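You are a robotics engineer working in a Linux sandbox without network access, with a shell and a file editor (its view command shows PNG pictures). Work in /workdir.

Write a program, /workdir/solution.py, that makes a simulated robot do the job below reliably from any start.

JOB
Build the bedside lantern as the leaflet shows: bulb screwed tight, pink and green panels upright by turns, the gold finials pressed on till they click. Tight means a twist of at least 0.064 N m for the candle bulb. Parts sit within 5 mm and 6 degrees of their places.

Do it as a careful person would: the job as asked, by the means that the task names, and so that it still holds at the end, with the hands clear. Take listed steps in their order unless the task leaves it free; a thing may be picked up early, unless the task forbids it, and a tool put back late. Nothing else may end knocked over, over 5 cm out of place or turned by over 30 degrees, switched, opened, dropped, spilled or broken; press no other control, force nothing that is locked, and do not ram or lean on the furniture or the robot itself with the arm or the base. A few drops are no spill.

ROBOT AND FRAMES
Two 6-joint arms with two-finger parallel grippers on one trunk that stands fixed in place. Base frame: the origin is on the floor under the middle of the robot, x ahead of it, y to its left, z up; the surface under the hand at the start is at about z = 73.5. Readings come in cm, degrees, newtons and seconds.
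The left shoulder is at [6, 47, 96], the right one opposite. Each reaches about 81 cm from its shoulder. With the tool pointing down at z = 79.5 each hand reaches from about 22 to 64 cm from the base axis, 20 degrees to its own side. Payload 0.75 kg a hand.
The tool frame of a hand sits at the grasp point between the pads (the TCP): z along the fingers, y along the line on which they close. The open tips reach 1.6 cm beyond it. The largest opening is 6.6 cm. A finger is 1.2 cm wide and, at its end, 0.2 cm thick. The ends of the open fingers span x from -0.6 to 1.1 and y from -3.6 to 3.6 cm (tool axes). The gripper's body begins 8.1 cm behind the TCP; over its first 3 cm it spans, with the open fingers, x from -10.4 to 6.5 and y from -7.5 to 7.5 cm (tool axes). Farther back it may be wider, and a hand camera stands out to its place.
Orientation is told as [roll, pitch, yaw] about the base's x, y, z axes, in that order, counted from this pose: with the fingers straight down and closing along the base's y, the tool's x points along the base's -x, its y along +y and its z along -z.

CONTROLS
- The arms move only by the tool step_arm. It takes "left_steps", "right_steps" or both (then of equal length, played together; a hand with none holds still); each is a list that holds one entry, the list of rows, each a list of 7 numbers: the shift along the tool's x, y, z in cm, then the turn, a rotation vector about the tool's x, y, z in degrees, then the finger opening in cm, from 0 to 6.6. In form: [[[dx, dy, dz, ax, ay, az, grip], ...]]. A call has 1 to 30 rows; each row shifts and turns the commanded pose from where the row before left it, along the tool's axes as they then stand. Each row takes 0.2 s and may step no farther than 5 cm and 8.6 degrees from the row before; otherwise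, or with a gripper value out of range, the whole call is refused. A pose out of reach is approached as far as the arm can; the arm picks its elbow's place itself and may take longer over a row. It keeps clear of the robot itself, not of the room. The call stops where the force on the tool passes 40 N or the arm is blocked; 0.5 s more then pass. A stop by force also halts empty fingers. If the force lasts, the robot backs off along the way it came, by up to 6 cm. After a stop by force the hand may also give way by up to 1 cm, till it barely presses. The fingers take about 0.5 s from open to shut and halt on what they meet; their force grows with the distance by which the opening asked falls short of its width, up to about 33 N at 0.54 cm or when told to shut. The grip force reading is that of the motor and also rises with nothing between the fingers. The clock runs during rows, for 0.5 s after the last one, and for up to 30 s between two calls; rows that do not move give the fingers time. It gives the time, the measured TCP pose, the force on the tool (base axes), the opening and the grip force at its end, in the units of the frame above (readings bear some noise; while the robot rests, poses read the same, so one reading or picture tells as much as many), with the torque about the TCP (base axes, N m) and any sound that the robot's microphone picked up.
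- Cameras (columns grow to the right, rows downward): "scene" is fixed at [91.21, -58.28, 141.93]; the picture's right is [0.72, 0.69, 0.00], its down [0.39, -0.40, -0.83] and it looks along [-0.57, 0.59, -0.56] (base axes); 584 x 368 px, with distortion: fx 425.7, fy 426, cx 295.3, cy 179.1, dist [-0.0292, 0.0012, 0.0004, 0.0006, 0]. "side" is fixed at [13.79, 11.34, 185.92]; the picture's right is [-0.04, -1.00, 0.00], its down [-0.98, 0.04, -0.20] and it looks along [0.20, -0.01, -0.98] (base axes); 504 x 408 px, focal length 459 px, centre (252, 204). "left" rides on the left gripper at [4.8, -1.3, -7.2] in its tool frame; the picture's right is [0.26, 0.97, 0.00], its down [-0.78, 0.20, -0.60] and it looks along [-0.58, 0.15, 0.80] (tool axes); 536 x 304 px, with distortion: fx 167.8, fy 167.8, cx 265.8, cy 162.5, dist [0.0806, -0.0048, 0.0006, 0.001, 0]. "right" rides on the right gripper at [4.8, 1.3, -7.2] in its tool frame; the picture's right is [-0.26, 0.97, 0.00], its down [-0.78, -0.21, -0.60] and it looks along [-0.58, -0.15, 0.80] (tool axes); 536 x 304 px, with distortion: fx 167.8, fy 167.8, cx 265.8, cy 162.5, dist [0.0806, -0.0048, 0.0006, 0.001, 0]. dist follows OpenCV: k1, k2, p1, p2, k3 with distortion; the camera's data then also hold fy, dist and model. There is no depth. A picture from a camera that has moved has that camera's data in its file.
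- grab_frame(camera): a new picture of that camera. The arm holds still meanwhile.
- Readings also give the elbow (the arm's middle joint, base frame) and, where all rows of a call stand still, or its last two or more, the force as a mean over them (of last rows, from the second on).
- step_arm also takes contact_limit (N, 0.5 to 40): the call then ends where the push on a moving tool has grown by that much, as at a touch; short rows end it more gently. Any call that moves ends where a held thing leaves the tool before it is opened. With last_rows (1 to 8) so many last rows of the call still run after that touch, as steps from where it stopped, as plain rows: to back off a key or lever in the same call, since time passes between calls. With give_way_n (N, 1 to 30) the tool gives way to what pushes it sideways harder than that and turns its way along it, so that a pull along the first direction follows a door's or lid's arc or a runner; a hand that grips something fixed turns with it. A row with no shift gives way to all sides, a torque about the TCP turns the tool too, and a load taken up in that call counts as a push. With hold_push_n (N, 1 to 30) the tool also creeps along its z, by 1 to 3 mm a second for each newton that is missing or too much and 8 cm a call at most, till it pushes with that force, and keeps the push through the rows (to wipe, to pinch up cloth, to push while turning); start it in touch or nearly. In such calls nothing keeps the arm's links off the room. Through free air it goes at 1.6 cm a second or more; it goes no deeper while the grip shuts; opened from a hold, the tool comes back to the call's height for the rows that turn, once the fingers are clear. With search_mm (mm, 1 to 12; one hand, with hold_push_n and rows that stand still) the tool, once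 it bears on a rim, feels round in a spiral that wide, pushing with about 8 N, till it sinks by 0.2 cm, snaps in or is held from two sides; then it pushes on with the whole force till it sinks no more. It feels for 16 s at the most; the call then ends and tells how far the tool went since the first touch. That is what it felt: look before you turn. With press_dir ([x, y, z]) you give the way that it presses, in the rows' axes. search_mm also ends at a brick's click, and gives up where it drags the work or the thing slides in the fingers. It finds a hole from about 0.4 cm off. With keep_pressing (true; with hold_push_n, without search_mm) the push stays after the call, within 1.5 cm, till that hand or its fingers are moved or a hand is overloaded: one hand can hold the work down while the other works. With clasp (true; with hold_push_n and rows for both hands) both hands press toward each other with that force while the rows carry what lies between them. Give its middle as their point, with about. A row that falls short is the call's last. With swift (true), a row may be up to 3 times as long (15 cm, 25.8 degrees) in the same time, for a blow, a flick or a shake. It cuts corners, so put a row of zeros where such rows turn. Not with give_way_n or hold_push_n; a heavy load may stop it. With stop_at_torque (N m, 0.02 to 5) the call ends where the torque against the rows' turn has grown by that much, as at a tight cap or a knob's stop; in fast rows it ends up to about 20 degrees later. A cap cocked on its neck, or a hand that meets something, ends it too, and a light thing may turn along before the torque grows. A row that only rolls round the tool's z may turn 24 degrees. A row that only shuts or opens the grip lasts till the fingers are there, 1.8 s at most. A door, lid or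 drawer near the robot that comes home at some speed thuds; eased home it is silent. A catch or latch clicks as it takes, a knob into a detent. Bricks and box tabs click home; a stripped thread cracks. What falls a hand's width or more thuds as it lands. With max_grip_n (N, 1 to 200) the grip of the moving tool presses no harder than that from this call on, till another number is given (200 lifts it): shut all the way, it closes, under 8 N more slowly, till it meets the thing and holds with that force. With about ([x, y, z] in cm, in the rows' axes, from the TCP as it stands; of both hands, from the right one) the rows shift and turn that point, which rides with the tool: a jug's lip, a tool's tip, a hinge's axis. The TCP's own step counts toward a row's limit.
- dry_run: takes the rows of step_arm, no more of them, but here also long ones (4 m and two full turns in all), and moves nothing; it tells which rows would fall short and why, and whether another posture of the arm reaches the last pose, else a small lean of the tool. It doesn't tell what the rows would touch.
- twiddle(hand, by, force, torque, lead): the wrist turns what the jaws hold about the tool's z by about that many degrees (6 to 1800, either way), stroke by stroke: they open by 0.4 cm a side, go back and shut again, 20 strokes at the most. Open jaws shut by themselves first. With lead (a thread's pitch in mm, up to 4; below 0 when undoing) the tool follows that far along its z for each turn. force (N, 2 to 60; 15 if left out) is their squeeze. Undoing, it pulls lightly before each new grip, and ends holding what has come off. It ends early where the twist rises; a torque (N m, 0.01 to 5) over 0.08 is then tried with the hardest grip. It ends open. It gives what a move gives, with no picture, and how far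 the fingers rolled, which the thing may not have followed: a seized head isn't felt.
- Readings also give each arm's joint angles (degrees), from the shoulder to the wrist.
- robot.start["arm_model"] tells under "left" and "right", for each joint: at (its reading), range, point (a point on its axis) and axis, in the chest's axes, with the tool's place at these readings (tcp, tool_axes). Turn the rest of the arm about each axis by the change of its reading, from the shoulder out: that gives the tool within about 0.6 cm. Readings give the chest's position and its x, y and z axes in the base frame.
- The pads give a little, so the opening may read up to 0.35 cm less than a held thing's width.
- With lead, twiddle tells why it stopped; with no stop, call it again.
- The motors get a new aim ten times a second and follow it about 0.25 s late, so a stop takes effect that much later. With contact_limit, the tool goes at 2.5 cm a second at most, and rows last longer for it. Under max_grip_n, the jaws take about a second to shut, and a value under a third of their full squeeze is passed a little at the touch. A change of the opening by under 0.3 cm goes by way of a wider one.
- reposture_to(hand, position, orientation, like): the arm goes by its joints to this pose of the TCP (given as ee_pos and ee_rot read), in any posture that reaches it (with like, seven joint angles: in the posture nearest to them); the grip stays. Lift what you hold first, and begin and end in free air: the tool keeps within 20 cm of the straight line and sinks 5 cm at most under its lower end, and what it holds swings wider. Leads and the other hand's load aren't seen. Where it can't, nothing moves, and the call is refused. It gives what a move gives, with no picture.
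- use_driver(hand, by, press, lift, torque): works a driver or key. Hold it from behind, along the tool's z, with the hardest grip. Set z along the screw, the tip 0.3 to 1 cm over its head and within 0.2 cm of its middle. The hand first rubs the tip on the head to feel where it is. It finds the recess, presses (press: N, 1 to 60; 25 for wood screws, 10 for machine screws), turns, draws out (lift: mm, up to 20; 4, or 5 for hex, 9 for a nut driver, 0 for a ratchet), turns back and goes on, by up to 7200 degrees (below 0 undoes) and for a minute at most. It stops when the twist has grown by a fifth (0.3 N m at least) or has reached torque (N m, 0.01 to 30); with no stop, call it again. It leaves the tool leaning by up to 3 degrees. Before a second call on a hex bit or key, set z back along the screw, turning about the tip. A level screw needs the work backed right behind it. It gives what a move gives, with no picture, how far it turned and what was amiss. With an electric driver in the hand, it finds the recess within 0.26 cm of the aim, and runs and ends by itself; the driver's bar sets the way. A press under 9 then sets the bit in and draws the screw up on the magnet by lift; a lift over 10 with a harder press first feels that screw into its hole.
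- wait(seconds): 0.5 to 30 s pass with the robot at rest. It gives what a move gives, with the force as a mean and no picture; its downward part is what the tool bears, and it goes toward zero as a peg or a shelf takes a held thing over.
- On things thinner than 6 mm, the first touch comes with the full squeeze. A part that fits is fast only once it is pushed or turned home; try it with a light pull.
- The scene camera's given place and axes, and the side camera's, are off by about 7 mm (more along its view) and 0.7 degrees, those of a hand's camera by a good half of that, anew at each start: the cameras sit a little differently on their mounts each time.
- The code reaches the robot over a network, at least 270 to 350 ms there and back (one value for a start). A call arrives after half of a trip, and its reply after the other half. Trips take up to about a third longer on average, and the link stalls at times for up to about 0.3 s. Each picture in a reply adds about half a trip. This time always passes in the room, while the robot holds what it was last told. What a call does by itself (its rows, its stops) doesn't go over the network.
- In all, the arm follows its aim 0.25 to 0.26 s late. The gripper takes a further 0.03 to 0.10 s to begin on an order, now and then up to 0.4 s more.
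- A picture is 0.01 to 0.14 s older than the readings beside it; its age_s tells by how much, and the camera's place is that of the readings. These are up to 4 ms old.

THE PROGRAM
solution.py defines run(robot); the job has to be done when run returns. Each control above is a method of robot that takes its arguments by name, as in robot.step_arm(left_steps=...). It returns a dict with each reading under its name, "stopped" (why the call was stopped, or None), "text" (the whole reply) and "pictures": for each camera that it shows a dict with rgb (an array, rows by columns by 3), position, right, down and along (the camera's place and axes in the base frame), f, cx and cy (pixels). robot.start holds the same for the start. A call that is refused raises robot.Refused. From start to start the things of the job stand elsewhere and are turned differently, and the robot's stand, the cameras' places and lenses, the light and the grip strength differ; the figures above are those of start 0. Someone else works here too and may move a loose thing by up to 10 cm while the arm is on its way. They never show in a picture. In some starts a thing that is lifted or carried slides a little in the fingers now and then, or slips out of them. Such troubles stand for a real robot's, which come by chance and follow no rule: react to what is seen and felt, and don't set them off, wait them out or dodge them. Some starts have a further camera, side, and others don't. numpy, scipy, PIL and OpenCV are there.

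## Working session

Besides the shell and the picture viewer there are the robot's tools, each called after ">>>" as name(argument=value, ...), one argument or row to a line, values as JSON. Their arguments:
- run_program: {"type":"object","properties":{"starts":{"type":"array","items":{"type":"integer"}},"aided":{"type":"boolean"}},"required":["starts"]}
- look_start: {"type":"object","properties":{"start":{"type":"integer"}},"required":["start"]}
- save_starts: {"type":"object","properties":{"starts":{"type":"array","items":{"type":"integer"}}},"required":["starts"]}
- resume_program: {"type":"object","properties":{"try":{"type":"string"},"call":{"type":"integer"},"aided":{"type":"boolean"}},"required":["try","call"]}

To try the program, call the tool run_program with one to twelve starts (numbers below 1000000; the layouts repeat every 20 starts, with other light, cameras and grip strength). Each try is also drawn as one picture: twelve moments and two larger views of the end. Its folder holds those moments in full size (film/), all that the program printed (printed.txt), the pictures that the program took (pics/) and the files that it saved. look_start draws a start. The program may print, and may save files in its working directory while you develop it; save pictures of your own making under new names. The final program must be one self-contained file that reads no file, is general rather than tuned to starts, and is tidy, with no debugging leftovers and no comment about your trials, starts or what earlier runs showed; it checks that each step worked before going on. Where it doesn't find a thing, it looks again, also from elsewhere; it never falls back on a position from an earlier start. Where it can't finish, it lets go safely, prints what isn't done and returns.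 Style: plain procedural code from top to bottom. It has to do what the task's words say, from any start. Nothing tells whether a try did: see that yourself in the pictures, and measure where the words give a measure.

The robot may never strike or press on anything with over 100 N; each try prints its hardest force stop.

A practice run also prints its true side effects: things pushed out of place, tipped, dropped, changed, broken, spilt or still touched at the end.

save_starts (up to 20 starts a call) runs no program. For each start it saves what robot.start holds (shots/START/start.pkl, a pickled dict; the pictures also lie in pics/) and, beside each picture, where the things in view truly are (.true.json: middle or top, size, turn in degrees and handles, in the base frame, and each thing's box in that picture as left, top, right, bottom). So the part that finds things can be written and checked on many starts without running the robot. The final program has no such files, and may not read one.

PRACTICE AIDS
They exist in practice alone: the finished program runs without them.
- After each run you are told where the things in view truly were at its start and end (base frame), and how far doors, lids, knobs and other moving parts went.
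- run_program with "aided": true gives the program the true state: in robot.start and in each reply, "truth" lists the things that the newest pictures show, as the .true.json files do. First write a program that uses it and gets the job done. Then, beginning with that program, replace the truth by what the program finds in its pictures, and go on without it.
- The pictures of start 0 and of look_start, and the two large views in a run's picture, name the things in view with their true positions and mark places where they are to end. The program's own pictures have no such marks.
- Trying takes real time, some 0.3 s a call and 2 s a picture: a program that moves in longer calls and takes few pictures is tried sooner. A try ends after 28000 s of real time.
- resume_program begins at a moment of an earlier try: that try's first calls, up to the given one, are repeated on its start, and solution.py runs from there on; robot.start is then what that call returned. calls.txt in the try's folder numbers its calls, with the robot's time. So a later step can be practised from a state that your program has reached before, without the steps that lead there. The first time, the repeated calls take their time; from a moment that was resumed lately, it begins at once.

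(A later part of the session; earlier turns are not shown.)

```bash
cd /workdir && cat src/p4.py src/p5.py
```

```text
# ---------------------------------------------------------------- finding things

CELL = 0.4
GRID = np.stack(np.meshgrid(np.arange(6, 84, CELL), np.arange(-80, 80, CELL), indexing="ij"), -1)


def ring_of(radius, z, count=8, phase=0):
    angles = phase * DEG + np.arange(count) * 2 * np.pi / count
    return np.stack([radius * np.cos(angles), radius * np.sin(angles), np.full(count, z)], 1)


def frame_of(margin):
    half_x, half_y = MAT_HALF + margin
    return np.array([[sign * half_x, y, 0] for sign in (-1, 1) for y in np.linspace(-40, 40, 14)]
                    + [[x, sign * half_y, 0] for sign in (-1, 1) for x in np.linspace(-13, 13, 9)])


def paper_probes(colour):
    face = np.array([[x, 0, z] for x in (-1.8, 0, 1.8) for z in (3, 6, 9, 12)])
    rim = np.array([[x, 0, z] for x in (-2.7, 2.7) for z in (3, 6, 9, 12)] + [[x, 0, 13.2] for x in (-2, 0, 2)])
    return [(colour, 1, face), ("red", 0.5, rim), ("red", -0.5, rim * [1.45, 1, 1])]


# For each kind: a colour, whether it is due (+) or not (-), and the points where that holds.
PROBES = {
    "mat": [("teal", 0.5, frame_of(-0.6)), ("teal", 0.5, frame_of(-2)),
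            ("teal", -0.5, frame_of(0.6)), ("teal", -0.5, frame_of(2))],
    "base": [("red", 0.5, ring_of(9.6, 2, 6)), ("red", 0.5, ring_of(4.5, 2, 6)), ("red", -0.5, ring_of(10, 2, 6, 30)),
             ("white", 0.5, ring_of(1, 5))],
    "crown": [("red", 0.5, ring_of(8.5, 1, 6)), ("red", 0.5, ring_of(6.9, 1, 6, 30)),
              ("red", -0.5, ring_of(4.4, 1, 6, 30)), ("red", -0.5, ring_of(8.6, 1, 6, 30))],
    "pink": paper_probes("pink"),
    "green": paper_probes("green"),
    "post": [("red", 1, np.array([[0, 0, z] for z in (4, 6, 8, 10, 12)])),
             ("red", -0.7, np.vstack([ring_of(1.6, z) for z in (4, 8, 12)]))],
    "bulb": [("white", 1, np.vstack([ring_of(0.7, z, 4) for z in (4.5, 6, 7.5)])),
             ("white", -1, np.vstack([ring_of(3.2, z) for z in (4.5, 6)]))],
    "ring": [("wood", 1, ring_of(1.1, 1.5)), ("wood", -0.6, ring_of(0.2, 1.5, 3)), ("wood", -0.4, ring_of(2.2, 1.5))],
    "finial": [("gold", 1, np.vstack([ring_of(0.4, z, 4) for z in (0.5, 1.5)])), ("gold", -1, ring_of(1.9, 1))],
}


def turned(first, last, step, pose=np.eye(4)):
    return [spin(angle) @ pose for angle in np.arange(first, last, step)]


def lying(middle, radius, slope=0):
    return turned(0, 360, 15, shift(z=radius) @ pitch(90 + slope) @ shift(z=-middle))


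# For each kind, the ways in which it may rest on the table.
UPRIGHT = [np.eye(4)]
RESTS = {"base": [turned(0, 60, 4)], "crown": [turned(0, 60, 4)], "ring": [UPRIGHT],
         "pink": [turned(0, 180, 10)], "green": [turned(0, 180, 10)], "bulb": [UPRIGHT, lying(4.2, 1.77, -15)],
         "post": [UPRIGHT, lying(8, 0.73)], "finial": [UPRIGHT, lying(1.1, 0.85)]}


def recall(picture):
    """Sets the arm that took a picture as it then stood, and notes where its camera was."""
    side, picture["eye"] = picture["camera"], camera_pose(picture)
    if side in SIDES:
        set_angles(side, joints_for(side, picture["eye"] @ inverse(arms[side]["mount"])))
        picture["eye"] = pose_of(side + " camera")


def unexplained(picture):
    """Mask of the pixels that show neither a known body nor the black robot."""
    recall(picture)
    mask = (picture["chroma"][..., 2] > 8).astype(np.float32)
    for name in bodies():
        for piece in SHAPES[things[name]["kind"]]["solids"] if name != "mat" else ():
            pixels, inside = project(picture, picture["eye"], apply(pose_of(name), piece["points"]))
            if inside.any():
                cv2.fillConvexPoly(mask, cv2.convexHull(pixels.round().astype(np.int32)), 0)
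    return cv2.erode(mask, np.ones((3, 3)))


def score_map(kind, pictures, rests):
    """For each cell of the table: how well the colours agree with this kind there, and in which of these poses."""
    masks = [unexplained(picture) for picture in pictures]
    colours = {colour for colour, _, _ in PROBES[kind]}
    maps = [{colour: np.dstack([likeness(picture["chroma"], colour) * mask, mask]) for colour in colours}
            for picture, mask in zip(pictures, masks)]
    layers, scores = {}, []
    for rest in rests:
        score = np.zeros(GRID.shape[:2], np.float32)
        for colour, weight, points in PROBES[kind]:
            for x, y, z in apply(rest, points):
                level = round(2 * z) / 2
                if (colour, level) not in layers:
                    plane = np.dstack([GRID, np.full(GRID.shape[:2], MAT_TOP + level)])
                    total = np.array([0.1, 0.6], np.float32)
                    for picture, images in zip(pictures, maps):
                        pixels, inside = project(picture, picture["eye"], plane)
                        total = total + np.clip(sample(images[colour], pixels), 0, 1) * inside[..., None]
                    layers[colour, level] = total[..., 0] / total[..., 1]
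                score += weight / len(points) * np.roll(layers[colour, level], (-round(x / CELL), -round(y / CELL)), (0, 1))
        scores.append(score)
    return np.max(scores, 0), np.argmax(scores, 0)


def proposals(kind, pictures, rests):
    """Scores and poses of things of this kind that the pictures may show, the likeliest first."""
    score, choice = score_map(kind, pictures, rests)
    if "mat" in things:
        on_mat = (GRID - pose_of("mat")[:2, 3]) @ pose_of("mat")[:2, :2]
        score *= ramp(((abs(on_mat) - MAT_HALF) / [12, 24]).max(2), 1, 0) ** 0.5
    while score.max() > 0.2:
        cell = np.unravel_index(np.argmax(score), score.shape)
        yield score[cell], shift(*GRID[cell], MAT_TOP) @ rests[choice[cell]]
        score[length(GRID - GRID[cell]) < max(2.0, SHAPES[kind]["high"][0])] = 0


def learn_from(picture, names=None):
    side = picture["camera"]
    recall(picture)
    names = [name for name in names or bodies() if "finger" not in name or carrier(name) == side]
    return correct(picture, side + " camera", names)


def snapshot():
    return known["mean"].copy(), known["cov"].copy(), dict(things)


def go_back(saved):
    known["mean"], known["cov"] = saved[0].copy(), saved[1].copy()
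    things.clear()
    things.update(saved[2])


def agreement(names, pictures):
    """How much outline of these things the pictures should show, and the share of it that they do."""
    saved = snapshot()
    matches = [match for picture in pictures for match in learn_from(picture, names).values()]
    go_back(saved)
    due = sum(amount for amount, _ in matches)
    return due, sum(amount * share for amount, share in matches) / (due + 5)


def paper_of(name, pictures):
    """The colour that a panel's paper shows in these pictures."""
    points = apply(pose_of(name), [[x, 0, z] for x in np.linspace(-2, 2, 5) for z in np.linspace(2, 12, 11)])
    votes = dict.fromkeys(PANELS, 0)
    for picture in pictures:
        recall(picture)
        origin = picture["eye"][:3, 3]
        pixels, inside = project(picture, picture["eye"], points[None])
        hidden = cast(origin, points, {other: pose_of(other) for other in bodies() if other != name})[0] < 1
        facing = ramp(abs(unit(points - origin) @ pose_of(name)[:3, 1]), 0.06, 0.3)
        for colour in PANELS:
            votes[colour] += (likeness(sample(picture["chroma"], pixels), colour) * inside * ~hidden * facing).sum()
    note("paper", name, votes["pink"], votes["green"])
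    return max(votes, key=votes.get) if max(votes.values()) > 2 + 1.5 * min(votes.values()) else None


def fit(name, parent, pose, pictures):
    """Enters a thing near this pose and fits it to the pictures.  Gives the share of its outline that they show."""
    kind = name.split()[0]
    on_mat = (abs(apply(inverse(pose_of("mat")), pose[:3, 3])[:2]) < MAT_HALF).all()
    spread = [0.05, 0.05, 0.1, 1, 1, 1] if parent else [0.4, 0.4, 0.02 if on_mat else 0.3, 0, 0, 6]
    declare(name, spread, kind, parent, pose, apply(pose, Z * SHAPES[kind]["high"][2] / 2 * (parent is None)))
    for picture in pictures:
        learn_from(picture, family(name))
    return agreement(family(name), pictures)[1] * (kind not in PANELS or paper_of(name, pictures) == kind)


def overlaps(name):
    """Whether a thing on the table takes the room of another."""
    def points_of(other):
        return apply(pose_of(other), SHAPES[things[other]["kind"]]["cloud"])
    others = [points_of(other) for other in bodies() if other.split()[0] in RESTS and other not in family(name)]
    return bool(others) and np.mean(KDTree(np.vstack(others)).query(points_of(name))[0] < 0.6) > 0.3


def find(names, pictures, seats):
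    """Enters things of one kind under these names, where the pictures show some that aren't yet known."""
    kind, fits = names[0].split()[0], []
    groups = [((None, pose) for rests in [rests] for _, pose in proposals(kind, pictures, rests)) for rests in RESTS[kind]]
    for group in groups + [seats]:
        wanted = len(names) - sum(share > 0.7 and kind != "finial" for share, _, _ in fits)
        for parent, pose in itertools.islice(group, 2 * wanted + 4):
            if wanted <= 0:
                break
            for each in turned(0, 360, 60 if len(family(names[0])) > 1 else 360):
                saved = snapshot()
                fits.append((fit(names[0], parent, pose @ each, pictures), parent, pose @ each))
                note("find", names[0], fits[-1][0], pose_of(names[0])[:3, 3], pose[2, 2])
                go_back(saved)
                wanted -= fits[-1][0] > 0.7
    for share, parent, pose in sorted(fits, key=lambda entry: -entry[0]):
        saved, name = snapshot(), next((name for name in names if name not in things), None)
        if name and share > 0.4 and (fit(name, parent, pose, pictures) < 0.55 or (parent is None and overlaps(name))):
            go_back(saved)
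# ---------------------------------------------------------------- moving

REACH = 59.7                                               # from the shoulder to the wrist
LIMITS = np.array([[-170, -95, 20, -100, 12, -165], [170, 67, 170, 100, 120, 165]]) * DEG
SAG = np.array([0, 1.3, 1.2, 2.0, 2.0, 0])                 # degrees that each joint yields to the arm's weight
FRICTION = np.array([0.13, 0.9, 0.5, 0.2, 0.25, 0.2])      # degrees by which each joint trails its aim
STIFFNESS = np.array([43, 265, 227, 10, 37, 10]) * 100.0   # N cm per radian


class Trouble(Exception):
    """A step didn't work."""


def call(robot, control, **arguments):
    try:
        reply = getattr(robot, control)(**arguments)
    except robot.Refused as refusal:
        raise Trouble(f"a move was refused: {refusal}") from refusal
    take_readings(reply)
    known["clicks"] += "click" in reply["text"]
    return reply


def wanted_readings(side, pose):
    angles = joints_for(side, pose)
    return angles - joint_errors(side, chain(side, angles)[2])


def stretch(side, pose):
    return length(apply(pose, -LINKS[5]) - SHOULDER[side])


def reachable(side, pose):
    angles = joints_for(side, pose)
    return stretch(side, pose) <= REACH + 0.01 and (angles > LIMITS[0]).all() and (angles < LIMITS[1]).all()


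def leaned(side, pose, pivot):
    """This pose, leaned toward the shoulder about a pivot just as far as is needed to reach it."""
    axis = unit(np.cross(Z, SHOULDER[side] - pivot))
    for _ in range(20):
        excess = stretch(side, pose) - REACH
        if excess < 0.005:
            break
        pose = shift(*pivot) @ turn(axis * excess / length(apply(pose, -LINKS[5]) - pivot)) @ shift(*-pivot) @ pose
    return pose


def command_for(side, readings):
    """The pose to command so that the soft joints, moving on as they last did, come to these readings."""
    arm = arms[side]
    lead = arm["way"] * FRICTION - SAG * chain(side, readings)[2] + np.where(arm["way"] > 0, *arm["trim"])
    angles = readings + lead * DEG
    angles[2] = max(angles[2], LIMITS[0, 2])
    return chain(side, angles)[0]


def resume_control(robot, side):
    """Sets the commanded pose anew, to where the arm now stands."""
    arm = arms[side]
    for _ in range(4):
        arm["command"], arm["aim"] = command_for(side, arm["angles"]), None
        position, angles = arm["command"][:3, 3], np.insert(joints_for(side, arm["command"]) / DEG, 2, 0)
        orientation = Rotation.from_matrix((arm["command"] @ DOWN)[:3, :3]).as_euler("xyz", degrees=True)
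        try:
            call(robot, "reposture_to", hand=side, position=position.tolist(), orientation=orientation.tolist(),
                 like=angles.tolist())
            return
        except Trouble:
            call(robot, "step_arm", **{side + "_steps": [rows_to(side, shift(z=2) @ arm["command"])]})


def rows_to(side, command):
    arm, rows = arms[side], []
    change = inverse(arm["command"]) @ command
    rotation = rotation_of(change)
    count = int(max(length(change[:3, 3]) / 4.9, length(rotation) / (8.4 * DEG))) + 1
    for k in range(count):
        step = apply(turn(-rotation * k / count), change[:3, 3] / count)
        rows.append([*step.tolist(), *(rotation / count / DEG).tolist(), float(arm["grip"])])
    arm["command"] = command
    return rows


def eased(side, waypoints, pace):
    """Joint readings, one set per row, along these waypoints: at most pace cm a row, slower at both ends."""
    waypoints = np.array(waypoints)
    poses = [chain(side, angles)[0] for angles in waypoints]
    costs = [max(length(b[:3, 3] - a[:3, 3]), length(rotation_of(inverse(a) @ b)) / DEG / 2.2,
                 abs(after - before).max() / DEG / 3.5, 1e-6) / pace
             for a, b, before, after in zip(poses, poses[1:], waypoints, waypoints[1:])]
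    marks = np.concatenate([[0], np.cumsum(costs)])
    count = int(marks[-1] + 2 * min(1, marks[-1]) ** 0.5) + 1
    speeds = np.minimum(np.minimum(np.arange(count) + 1, np.arange(count, 0, -1) - 0.4) / 3, 1)
    times = np.cumsum(speeds) / speeds.sum() * marks[-1]
    return np.transpose([np.interp(times, marks, column) for column in waypoints.T])


def rows_along(side, path, pace):
    """Rows that take the hand through a list of true poses."""
    arm, rows = arms[side], []
    here = arm["angles"] if arm["aim"] is None else arm["aim"]
    for readings in eased(side, [here] + [wanted_readings(side, pose) for pose in path], pace):
        arm["way"] = np.where(abs(readings - here) > 0.01 * DEG, np.sign(readings - here), arm["way"])
        rows += rows_to(side, command_for(side, readings))
        here = readings
    arm["aim"] = here
    return rows


def play(robot, side, rows, **options):
    known["busy"] = side
    for first in range(0, len(rows), 30):
        reply = call(robot, "step_arm", **{side + "_steps": [rows[first:first + 30]]}, **options)
        if reply["stopped"] or "out of reach" in reply["text"]:
            resume_control(robot, side)
            raise Trouble(f"the {side} arm was stopped: {reply['stopped'] or 'out of reach'}")


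def follow(robot, side, path, pace=3.2, onward=False):
    """Takes the hand through a list of poses: from where it is, or onward from where it was last aimed."""
    if not onward:
        arms[side]["aim"] = None
    play(robot, side, rows_along(side, path, pace))


def push_rows(side, force, point):
    """Rows that add this much to the hand's downward push on a point, without pushing it sideways."""
    angles = joints_for(side, arms[side]["command"])
    torques = chain(side, angles)[1].T @ [0, 0, -force, *np.cross(point, -force * Z)]
    return rows_to(side, chain(side, angles + torques / STIFFNESS)[0])


def set_grip(robot, side, opening, **options):
    arms[side]["grip"] = opening
    play(robot, side, [[0, 0, 0, 0, 0, 0, float(opening)]], **options)


def look(robot, side, free=True):
    """Takes a picture and corrects the filter by it; after a free move, also the arm's trim."""
    arm = arms[side]
    picture = prepare(robot.grab_frame(camera=side)["pictures"][side], side)
    loosen(side + " offset", [0.02] * 6)
    picture["match"] = learn_from(picture)
    if free and arm["aim"] is not None:
        arm["trim"] += 0.4 * np.clip((arm["aim"] - arm["angles"]) / DEG, -1, 1) * [arm["way"] > 0, arm["way"] < 0]
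    arm["aim"] = None
    return picture


# ---------------------------------------------------------------- keeping clear

SAFE_HEIGHT = MAT_TOP + 21.5
LEAFLET = np.array([[18 + 0.6 * z, y, z] for y in np.arange(-40, 41, 2.0) for z in np.arange(0, 26, 2.0)])


def obstacles(*ignored):
    """Points on everything that stands in the room."""
    clouds = [apply(pose_of(name), SHAPES[things[name]["kind"]]["cloud"]) for name in bodies()
              if name != "mat" and name not in ignored and not carrier(name)]
    return np.vstack([*clouds, apply(pose_of("mat"), LEAFLET)])


def outfit(opening, load=None):
    """The shapes that move with a hand, each with its pose in the tool frame; load is one more such pair."""
    parts = [("hand", np.eye(4)), ("finger-", shift(0, -opening / 2)), ("finger+", shift(0, opening / 2))]
    return parts + [load] if load else parts


def load_of(side):
    name = arms[side]["held"]
    return name and (things[name]["kind"], inverse(pose_of(side)) @ pose_of(name))


def lowest(pose, parts):
    return min(apply(pose @ at, SHAPES[kind]["points"])[:, 2].min() for kind, at in parts)


def clearance(side, pose, parts, cloud):
    """How far the forearm and what moves with the hand keep from these points, up to 2 cm."""
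    angles = joints_for(side, pose)
    forearm = shift(*apply(pose, -LINKS[5])) @ turn(Z * SIGN[side] * angles[0]) @ turn(Y * (angles[1] + angles[2]))
    least = 2.0
    for kind, at in [("forearm", forearm)] + [(kind, pose @ at) for kind, at in parts]:
        model, local = SHAPES[kind], apply(inverse(at), cloud)
        local = local[((local > model["low"] - least) & (local < model["high"] + least)).all(1)]
        for piece in model["solids"] if len(local) else ():
            least = min(least, (local @ piece["faces"][:, :3].T + piece["faces"][:, 3]).max(1).min())
    return least


def rising(side, pose, parts, depth):
    """Poses from this one up to the safe height; where the reach ends, they lean about a point below."""
    path, pivot = [pose], (pose @ parts[-1][1])[:3, 3] - Z * depth
    while lowest(path[-1], parts) < SAFE_HEIGHT and len(path) < 30:
        rise = 1.5 * len(path)
        path.append(leaned(side, shift(z=rise) @ pose, pivot + Z * rise))
    return path


def way_up(side, pose, parts, cloud):
    """The roomiest path from this pose to the safe height, and what its narrows cost."""
    best = np.inf, rising(side, pose, parts, 0)
    for aside, depth in itertools.product((0, 2.5, -2.5) if parts[-1][0] in PANELS else (0,), (0, 300)):
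        path = [pose @ shift(0, aside * k / 2) for k in range(2) if aside]
        path += rising(side, pose @ shift(0, aside), parts, depth)
        cost = 0.1 * abs(aside)
        for step in path:
            room = clearance(side, step, parts, cloud) if reachable(side, step) else -9
            cost += 0.3 * max(0, 1.3 - room) ** 2 + 20 * max(0, 0.15 - room)
            if cost >= best[0]:
                break
        else:
            best = cost, path
        if best[0] < 0.25:
            break
    return best


def joint_line(side, start, end):
    first, last = np.clip([joints_for(side, start), joints_for(side, end)], *LIMITS)
    return [chain(side, angles)[0] for angles in np.linspace(first, last, int(abs(last - first).max() / (4 * DEG)) + 2)]


def crossing(side, start, goal, parts):
    """A path between two poses at the safe height that keeps above it."""
    floor = min(SAFE_HEIGHT, lowest(start, parts), lowest(goal, parts)) - 0.7
    for rise in (0, 2, 5, 10, 15):
        ends = [leaned(side, shift(z=rise) @ pose, pose[:3, 3] - 300 * Z) for pose in (start, goal)]
        line = joint_line(side, *ends)
        if min(lowest(pose, parts) for pose in line) > floor:
            break
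    return line + [goal]


def rise(robot, side, pace=2.4):
    """Takes the hand, and what it holds, up to the safe height."""
    parts = outfit(arms[side]["opening"], load_of(side))
    path = way_up(side, pose_of(side), parts, obstacles())[1]
    if len(path) > 1:
        follow(robot, side, path[1:], pace)


def cross(robot, side, goal, opening=None):
    """Takes the hand to a pose at or above the safe height, and opens it on the way."""
    parts = outfit(arms[side]["opening"], load_of(side))
    if lowest(pose_of(side), parts) < SAFE_HEIGHT - 1:
        rise(robot, side)
    if opening is not None:
        arms[side]["grip"] = opening
    follow(robot, side, crossing(side, pose_of(side), goal, parts))


def hand_over(side, point, tilt=0, twist=0):
    """Tool pose at a point, facing away from the shoulder (or twisted from that) and tilted outward."""
    return shift(*point) @ spin(heading(point - SHOULDER[side]) + twist) @ pitch(-tilt) @ DOWN


def park(robot, side):
    pose = hand_over(side, np.array([30.0, -44 * SIGN[side], 112]))
    if length(pose_of(side)[:3, 3] - pose[:3, 3]) > 4:
        cross(robot, side, pose)


def view_of(side, point, distance, twist=0):
    """Tool pose from which the hand's camera sees a point well clear of the fingers."""
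    pose = hand_over(side, point, -10, twist - 0.8 * heading(point - SHOULDER[side]))
    pose = leaned(side, pose @ shift(-4.8 + 0.2 * distance, 0, 7.2 - distance), point)
    return rising(side, pose, outfit(6.6, load_of(side)), 300)[-1]
```

```bash
cd /workdir && cat src/p6.py
```

```text
# ---------------------------------------------------------------- choosing grasps

LIFT = shift(z=2.7)     # takes any part out of its seat
WIDTH = {"base": 2.68, "bulb": 3.54, "post": 1.4, "pink": 0.42, "green": 0.42, "crown": 2.38, "finial": 1.7}
DEPTH = {"base": 0.6, "bulb": 1.2, "post": 2.0, "pink": 1.4, "green": 1.4, "crown": 2.3, "finial": 1.2}
SYMMETRY = {"base": 20, "bulb": 20, "post": 20, "pink": 180, "green": 180, "crown": 60, "finial": 20}
GLASS_GRIP = 20


def grasps(height, beyond, tilts, turns=(0,)):
    """Tool poses in a part's frame: the pads meet its axis at this height, so far beyond the TCP."""
    return [shift(z=height) @ spin(angle) @ pitch(-tilt) @ DOWN @ shift(-0.1, 0, -beyond)
            for tilt in tilts for angle in turns]


GRASPS = {"base": grasps(4.5, 0.7, (0, 15, 28, 40)),
          "bulb": grasps(5.0, 0.5, (0, 15, 28, 40, 50)),
          "post": grasps(12, 0.7, (0, 10, 20, 30, 40)) + grasps(12, 1.3, (50, 60)),
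          "pink": grasps(13, 0.7, (0, 10, -10, 20, -20, 28)),
          "green": grasps(13, 0.7, (0, 10, -10, 20, -20, 28)),
          "crown": grasps(3.2, 0.3, (0, 15, 28, 40), (0, 30)),
          "finial": grasps(1.15, 0.9, (0, 15, 28, 40)) + grasps(1.15, 1.2, (48, 58))}


def kind_of(name):
    return name.split()[0]


def gape(kind):
    return WIDTH[kind] + 1.6


def strain(side, pose):
    """How awkward this pose is for an arm."""
    if not reachable(side, pose):
        return np.inf
    _, _, _, roll, bend, twist = joints_for(side, pose) / DEG
    return ((max(0, stretch(side, pose) - 56) / 4) ** 2 + (roll / 70) ** 2 + (twist / 200) ** 2
            + (max(0, 30 - bend) / 15) ** 2 + (8 * pose[2, 1]) ** 2)


def best_turn(side, kind, pose, grasp, cloud, bound=np.inf):
    """Of the turns that leave a part looking the same, the one that is easiest to handle at this pose.

    Gives the cost and the turn."""
    turns, best = turned(0, 360, SYMMETRY[kind]), (bound, None)
    strains = [max(strain(side, pose @ each @ grasp), strain(side, LIFT @ pose @ each @ grasp)) for each in turns]
    for k in np.argsort(strains):
        cost, hand = strains[k], pose @ turns[k] @ grasp
        if cost >= best[0] - 0.05:
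            break
        room = clearance(side, hand, outfit(gape(kind)), cloud)
        cost += max(0, 1 - room) ** 2 + 20 * max(0, 0.15 - room) + 20 * max(0, TABLE_TOP + 0.2 - lowest(hand, outfit(0)))
        if cost < best[0]:
            cost += way_up(side, LIFT @ hand, outfit(WIDTH[kind], (kind, inverse(grasp))), cloud)[0]
        if cost < best[0]:
            best = cost, turns[k]
    return best if best[1] is not None else (np.inf, None)


def seat_pose(seat):
    return pose_of(seat[0]) @ seat[1]


def offset_from(name, seat):
    """Where a part's foot is, seen from a seat, and by how many degrees it leans from it."""
    relative = inverse(seat_pose(seat)) @ pose_of(name)
    return relative[:3, 3], np.arccos(min(1, relative[2, 2])) / DEG


def occupant(seat):
    return next((name for name in bodies() if kind_of(name) in WIDTH and not carrier(name) and name != seat[0]
                 and length(offset_from(name, seat)[0] * [1, 1, 0.7]) < 1.4), None)


def best_move(kind, sources, seat, bound=12):
    """The easiest way to take one of the sources (name -> pose) to a seat: cost, side, name and grasp."""
    best, cloud = (bound, None, None, None), obstacles(occupant(seat), "base" * (kind == "base"))
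    clouds = {name: obstacles(name) for name in sources}
    for grasp, side in itertools.product(GRASPS[kind], SIDES):
        cost = 1.5 * (1 + grasp[2, 2])
        near = [name for name, pose in sources.items() if length(pose[:3, 3] - SHOULDER[side]) < 82]
        if near and cost < best[0]:
            cost += best_turn(side, kind, seat_pose(seat), grasp, cloud, best[0] - cost)[0]
        for name in near:
            if cost < best[0] - 0.05:
                more, each = best_turn(side, kind, sources[name], grasp, clouds[name], best[0] - cost)
                if each is not None:
                    best = cost + more, side, name, each @ grasp
    return best


def next_move(names, seat, relays):
    """Side, part, grasp and seat of the next move toward filling a seat, by way of a relay if need be."""
    kind, sources = kind_of(names[0]), {name: pose_of(name) for name in names}
    best = *best_move(kind, sources, seat), seat
    for relay in relays:
        if best[0] > 2.5:
            onward = 2 + best_move(kind, {"": seat_pose(relay)}, seat, best[0] - 2)[0]
            if onward < best[0]:
                cost, *move = best_move(kind, sources, relay, best[0] - onward)
                if move[0]:
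                    best = onward + cost, *move, relay
    note("plan", best[0], best[1], best[2], "relay" * (best[4] is not seat), best[1] and np.arccos(-best[3][2, 2]) / DEG)
    if best[1] is None:
        raise Trouble(f"there is no way to bring the {names[0]} to its place")
    return best[1:]


def free_spots(margin, room, count, *ignored):
    """Seats on the mat, well apart, with this much room round them: those nearest to both arms."""
    spots = np.array([[x, y, 0] for x in np.arange(margin - MAT_HALF[0], MAT_HALF[0] - margin, 1.5) for y in range(-30, 31)])
    world = apply(pose_of("mat"), spots)[:, :2]
    cloud = obstacles(*ignored)
    cost = np.maximum(*(length(world - SHOULDER[side][:2]) for side in SIDES))
    cost[KDTree(cloud[cloud[:, 2] < SAFE_HEIGHT, :2]).query(world)[0] < room] = np.inf
    seats = []
    while len(seats) < count and cost.min() < np.inf:
        seats.append(("mat", shift(*spots[np.argmin(cost)])))
        cost[length(spots - spots[np.argmin(cost)]) < 4] = np.inf
    return seats


# ---------------------------------------------------------------- picking and placing

NUDGES = [(0, 0), (0, 0), (0.25, 0), (-0.25, 0), (0, 0.25), (0, -0.25), (0.5, 0), (-0.5, 0),
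          (0.3, 0.35), (-0.3, -0.35), (0.3, -0.35), (-0.3, 0.35)]


def doubt(name):
    """The spread by which a thing may have shifted unseen."""
    if carrier(name):
        return np.array([0.4, 0.1, 0.6, 1, 6, 2])
    return np.array([0.5, 0.5, 0.05, 0, 0, 8] if things[name]["parent"] in (None, "mat") else [0.15, 0.15, 0.4, 3, 3, 2])


def inspect(robot, side, *names, free=True):
    """Looks, and makes sure that these things are where they are taken to be."""
    names = [name for name in names if name not in (None, "mat")]
    for name in names:
        loosen(name, doubt(name) * (0.02 if carrier(name) else 0.1))
    picture = look(robot, side, free)
    note("inspect", *["%s %.0f/%.2f" % (name, *picture["match"].get(name, (0, 0))) for name in names])
    for name in names:
        due, share = picture["match"].get(name, (0, 0))
        mirrors_base = name == "bulb" and "base" in names
        if due > 8 and share < 0.55 and not mirrors_base:
            saved = snapshot()
            loosen(name, doubt(name))
            better = learn_from(picture).get(name, (0, 0))[1]
            note("again", better, known["mean"][things[name]["slot"]])
            if better > max(0.55, share + 0.2):
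                continue
            go_back(saved)
            if share < 0.3 / (1 + known["faint"].count(name)):
                known["faint"].append(name)
                raise Trouble(f"the {name} isn't where it was")


def reach_for(robot, side, name, grasp):
    """Brings the open hand round a part."""
    kind = kind_of(name)
    parts = outfit(gape(kind))
    park(robot, SIDES[side == "left"])
    cross(robot, side, way_up(side, pose_of(name) @ grasp, parts, obstacles())[1][-1], gape(kind))
    inspect(robot, side, name)
    path = way_up(side, pose_of(name) @ grasp, parts, obstacles())[1]
    follow(robot, side, path[:1:-1] or path[-1:], 2.4)
    inspect(robot, side, name)
    for _ in range(3):
        follow(robot, side, [pose_of(name) @ grasp], 1.2)
        inspect(robot, side, name)
        miss = (inverse(pose_of(name) @ grasp) @ pose_of(side))[:3, 3]
        note("at", name, miss)
        if length(miss) < 0.25:
            break


def holding(side, kind):
    return max(0.1, WIDTH[kind] - 0.45) < arms[side]["opening"] < WIDTH[kind] + 0.3


def shut(robot, side, name):
    kind = kind_of(name)
    set_grip(robot, side, 0, max_grip_n=GLASS_GRIP if kind == "bulb" else 200)
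    note("opening", arms[side]["opening"])
    if not holding(side, kind):
        set_grip(robot, side, gape(kind))
        raise Trouble(f"the fingers missed the {name}")


def open_up(robot, side, kind):
    """Eases the push, then opens the fingers."""
    arm = arms[side]
    arm["way"] = np.zeros(6)
    rows = rows_to(side, command_for(side, arm["angles"]))
    arm["grip"] = gape(kind)
    play(robot, side, rows + [[0, 0, 0, 0, 0, 0, arm["grip"]]])


def check_load(robot, side, *others, free=True):
    name = arms[side]["held"]
    if not holding(side, kind_of(name)):
        raise Trouble(f"the {name} has slipped out of the fingers")
    inspect(robot, side, name, *others, free=free)


def pick(robot, side, name, grasp):
    """Grips a part and lifts it out of its seat.  The pads centre it and square it up between them."""
    kind, parent = kind_of(name), things[name]["parent"]
    reach_for(robot, side, name, grasp)
    shut(robot, side, name)
    arms[side].update(held=name, origin=(parent, inverse(pose_of(parent)) @ pose_of(name)))
    miss = inverse(pose_of(side)) @ pose_of(name) @ grasp
    held = shift(*miss[:3, 3] * [1, 0, 1]) @ turn(rotation_of(miss) * [0, 1, kind not in PANELS]) @ inverse(grasp)
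    spread = [0.08, 0.04, 0.08, 2, 2, 2] if kind == "crown" else [0.08, 0.04, 0.08, 0.4, 0.8, 0.5]
    declare(name, spread, kind, side, held, np.array([0, 0, 0.7]))
    follow(robot, side, [LIFT @ pose_of(side)], 1.2)
    check_load(robot, side)
    note("held", known["mean"][things[name]["slot"]])


def hand_at(side, target, height):
    """Tool pose that has the held part at this height over a target pose."""
    return shift(z=height) @ target @ inverse(load_of(side)[1])


def bring(robot, side, seat):
    """Carries the held part to just over a seat.  Gives the seat, turned as the part is."""
    name = arms[side]["held"]
    kind = kind_of(name)
    for stage in range(2):
        load, cloud = load_of(side), obstacles()
        each = best_turn(side, kind, seat_pose(seat), inverse(load[1]), cloud)[1]
        if each is None:
            raise Trouble(f"the {name} can't be brought to its place as it is held")
        path = way_up(side, hand_at(side, seat_pose(seat) @ each, LIFT[2, 3]), outfit(WIDTH[kind], load), cloud)[1]
        if stage == 0 or abs(joints_for(side, path[-1]) - arms[side]["angles"]).max() > 10 * DEG:
            cross(robot, side, path[-1])
        if stage == 1:
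            follow(robot, side, path[:1:-1] or path[-1:], 2.4)
        check_load(robot, side, seat[0])
    return seat[0], seat[1] @ each


def swung(side, hand, offset):
    """This tool pose, turned about the wrist so that the held part's foot shifts by an offset."""
    wrist = apply(hand, -LINKS[5])
    lever = (hand @ load_of(side)[1])[:3, 3] - wrist
    return shift(*wrist) @ turn(np.cross(lever, offset) / (lever @ lever)) @ shift(*-wrist) @ hand


def hover(robot, side, seat, height, aside):
    """Brings the held part from above to a height over a seat, with its foot swung aside, and checks it there."""
    name = arms[side]["held"]
    for _ in range(3):
        hand = hand_at(side, seat_pose(seat), height)
        above = [hand_at(side, seat_pose(seat), height + 1.2)] * int(offset_from(name, seat)[0][2] < height + 1)
        follow(robot, side, above + [swung(side, hand, aside)], 0.9)
        check_load(robot, side, seat[0])
        miss = pose_of(name)[:3, 3] - seat_pose(seat)[:3, 3] - aside - Z * height
        note("hover", miss @ seat_pose(seat)[:3, :3], offset_from(name, seat)[1], known["mean"][things[name]["slot"]])
        if length(miss[:2]) < 0.25:
            break


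def enter_sideways(robot, side, seat):
    """Takes the held panel down beside its slot, and in between the round sockets, which centre it."""
    along, across = seat_pose(seat)[:3, :2].T
    aside = 0.95 * across * np.sign(across @ (seat_pose(seat) - pose_of(seat[0]))[:3, 3] + 1e-6)
    hover(robot, side, seat, 2.7, aside)
    hand = hand_at(side, seat_pose(seat), 1.7)
    follow(robot, side, [swung(side, hand, offset) for offset in (aside, 0 * aside, 0.3 * along, -0.3 * along, 0 * aside)], 0.25)
    note("between", offset_from(arms[side]["held"], seat)[0], arms[side]["force"])


def lower(robot, side, seat):
    """Lowers the held part in short steps, so that it can only bear lightly on a rim.  Tells if it went in."""
    name = arms[side]["held"]
    depth = DEPTH[kind_of(name)]
    for k, height in enumerate((depth - 0.45, depth - 0.95, -0.2)):
        follow(robot, side, [hand_at(side, seat_pose(seat), height)], 0.5, k > 0 or kind_of(name) in PANELS)
        foot = offset_from(name, seat)[0]
        note("lower", height, foot, arms[side]["force"])
        if foot[2] > height + 0.27:
            break
    return foot[2] < min(0.8, depth - 0.55)


def insert(robot, side, seat):
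    """Sets the held part into a seat.  Whenever it lands on the rim, it is tried anew a little to one side."""
    name = arms[side]["held"]
    kind = kind_of(name)
    for nudge in NUDGES:
        nudge = spin(heading(pose_of(side)[:3, 1]) - 90 * (kind not in PANELS)) @ [*nudge, 0, 0]
        nudged = seat[0], shift(*nudge[:3] @ pose_of(seat[0])[:3, :3]) @ seat[1]
        if kind in PANELS:
            enter_sideways(robot, side, nudged)
        else:
            hover(robot, side, nudged, DEPTH[kind] + 0.7, np.zeros(3))
        if lower(robot, side, nudged):
            return
    raise Trouble(f"the {name} doesn't go into its place")


def press_home(robot, side, clicks):
    """Pushes the held finial on ever harder, till it has clicked."""
    name = arms[side]["held"]
    for _ in range(5):
        if known["clicks"] > clicks:
            break
        play(robot, side, push_rows(side, 6, pose_of(name)[:3, 3]))
        note("press", pose_of(name)[:3, 3], arms[side]["force"])
    if known["clicks"] > clicks:
        known["done"].add(name)


def let_go(robot, side, seat):
    """Leaves the held part resting in a seat."""
    name = arms[side]["held"]
    loose = seat[0] in (None, "mat")
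    pose = shift(*(inverse(pose_of(seat[0])) @ pose_of(name) - seat[1])[:2, 3] * loose) @ seat[1]
    declare(name, [0.2, 0.2, 0.02, 0, 0, 2] if loose else [0.08, 0.08, 0.25, 1.5, 1.5, 1.5], kind_of(name), seat[0], pose)
    arms[side]["held"] = None
    open_up(robot, side, kind_of(name))


def place(robot, side, seat):
    name = arms[side]["held"]
    seat, clicks = bring(robot, side, seat), known["clicks"]
    insert(robot, side, seat)
    if seat[0] == "crown":
        press_home(robot, side, clicks)
    let_go(robot, side, seat)
    inspect(robot, side, name, seat[0], free=False)
    rise(robot, side)
    inspect(robot, side, name, seat[0])
    note("placed", name, *offset_from(name, seat))
```

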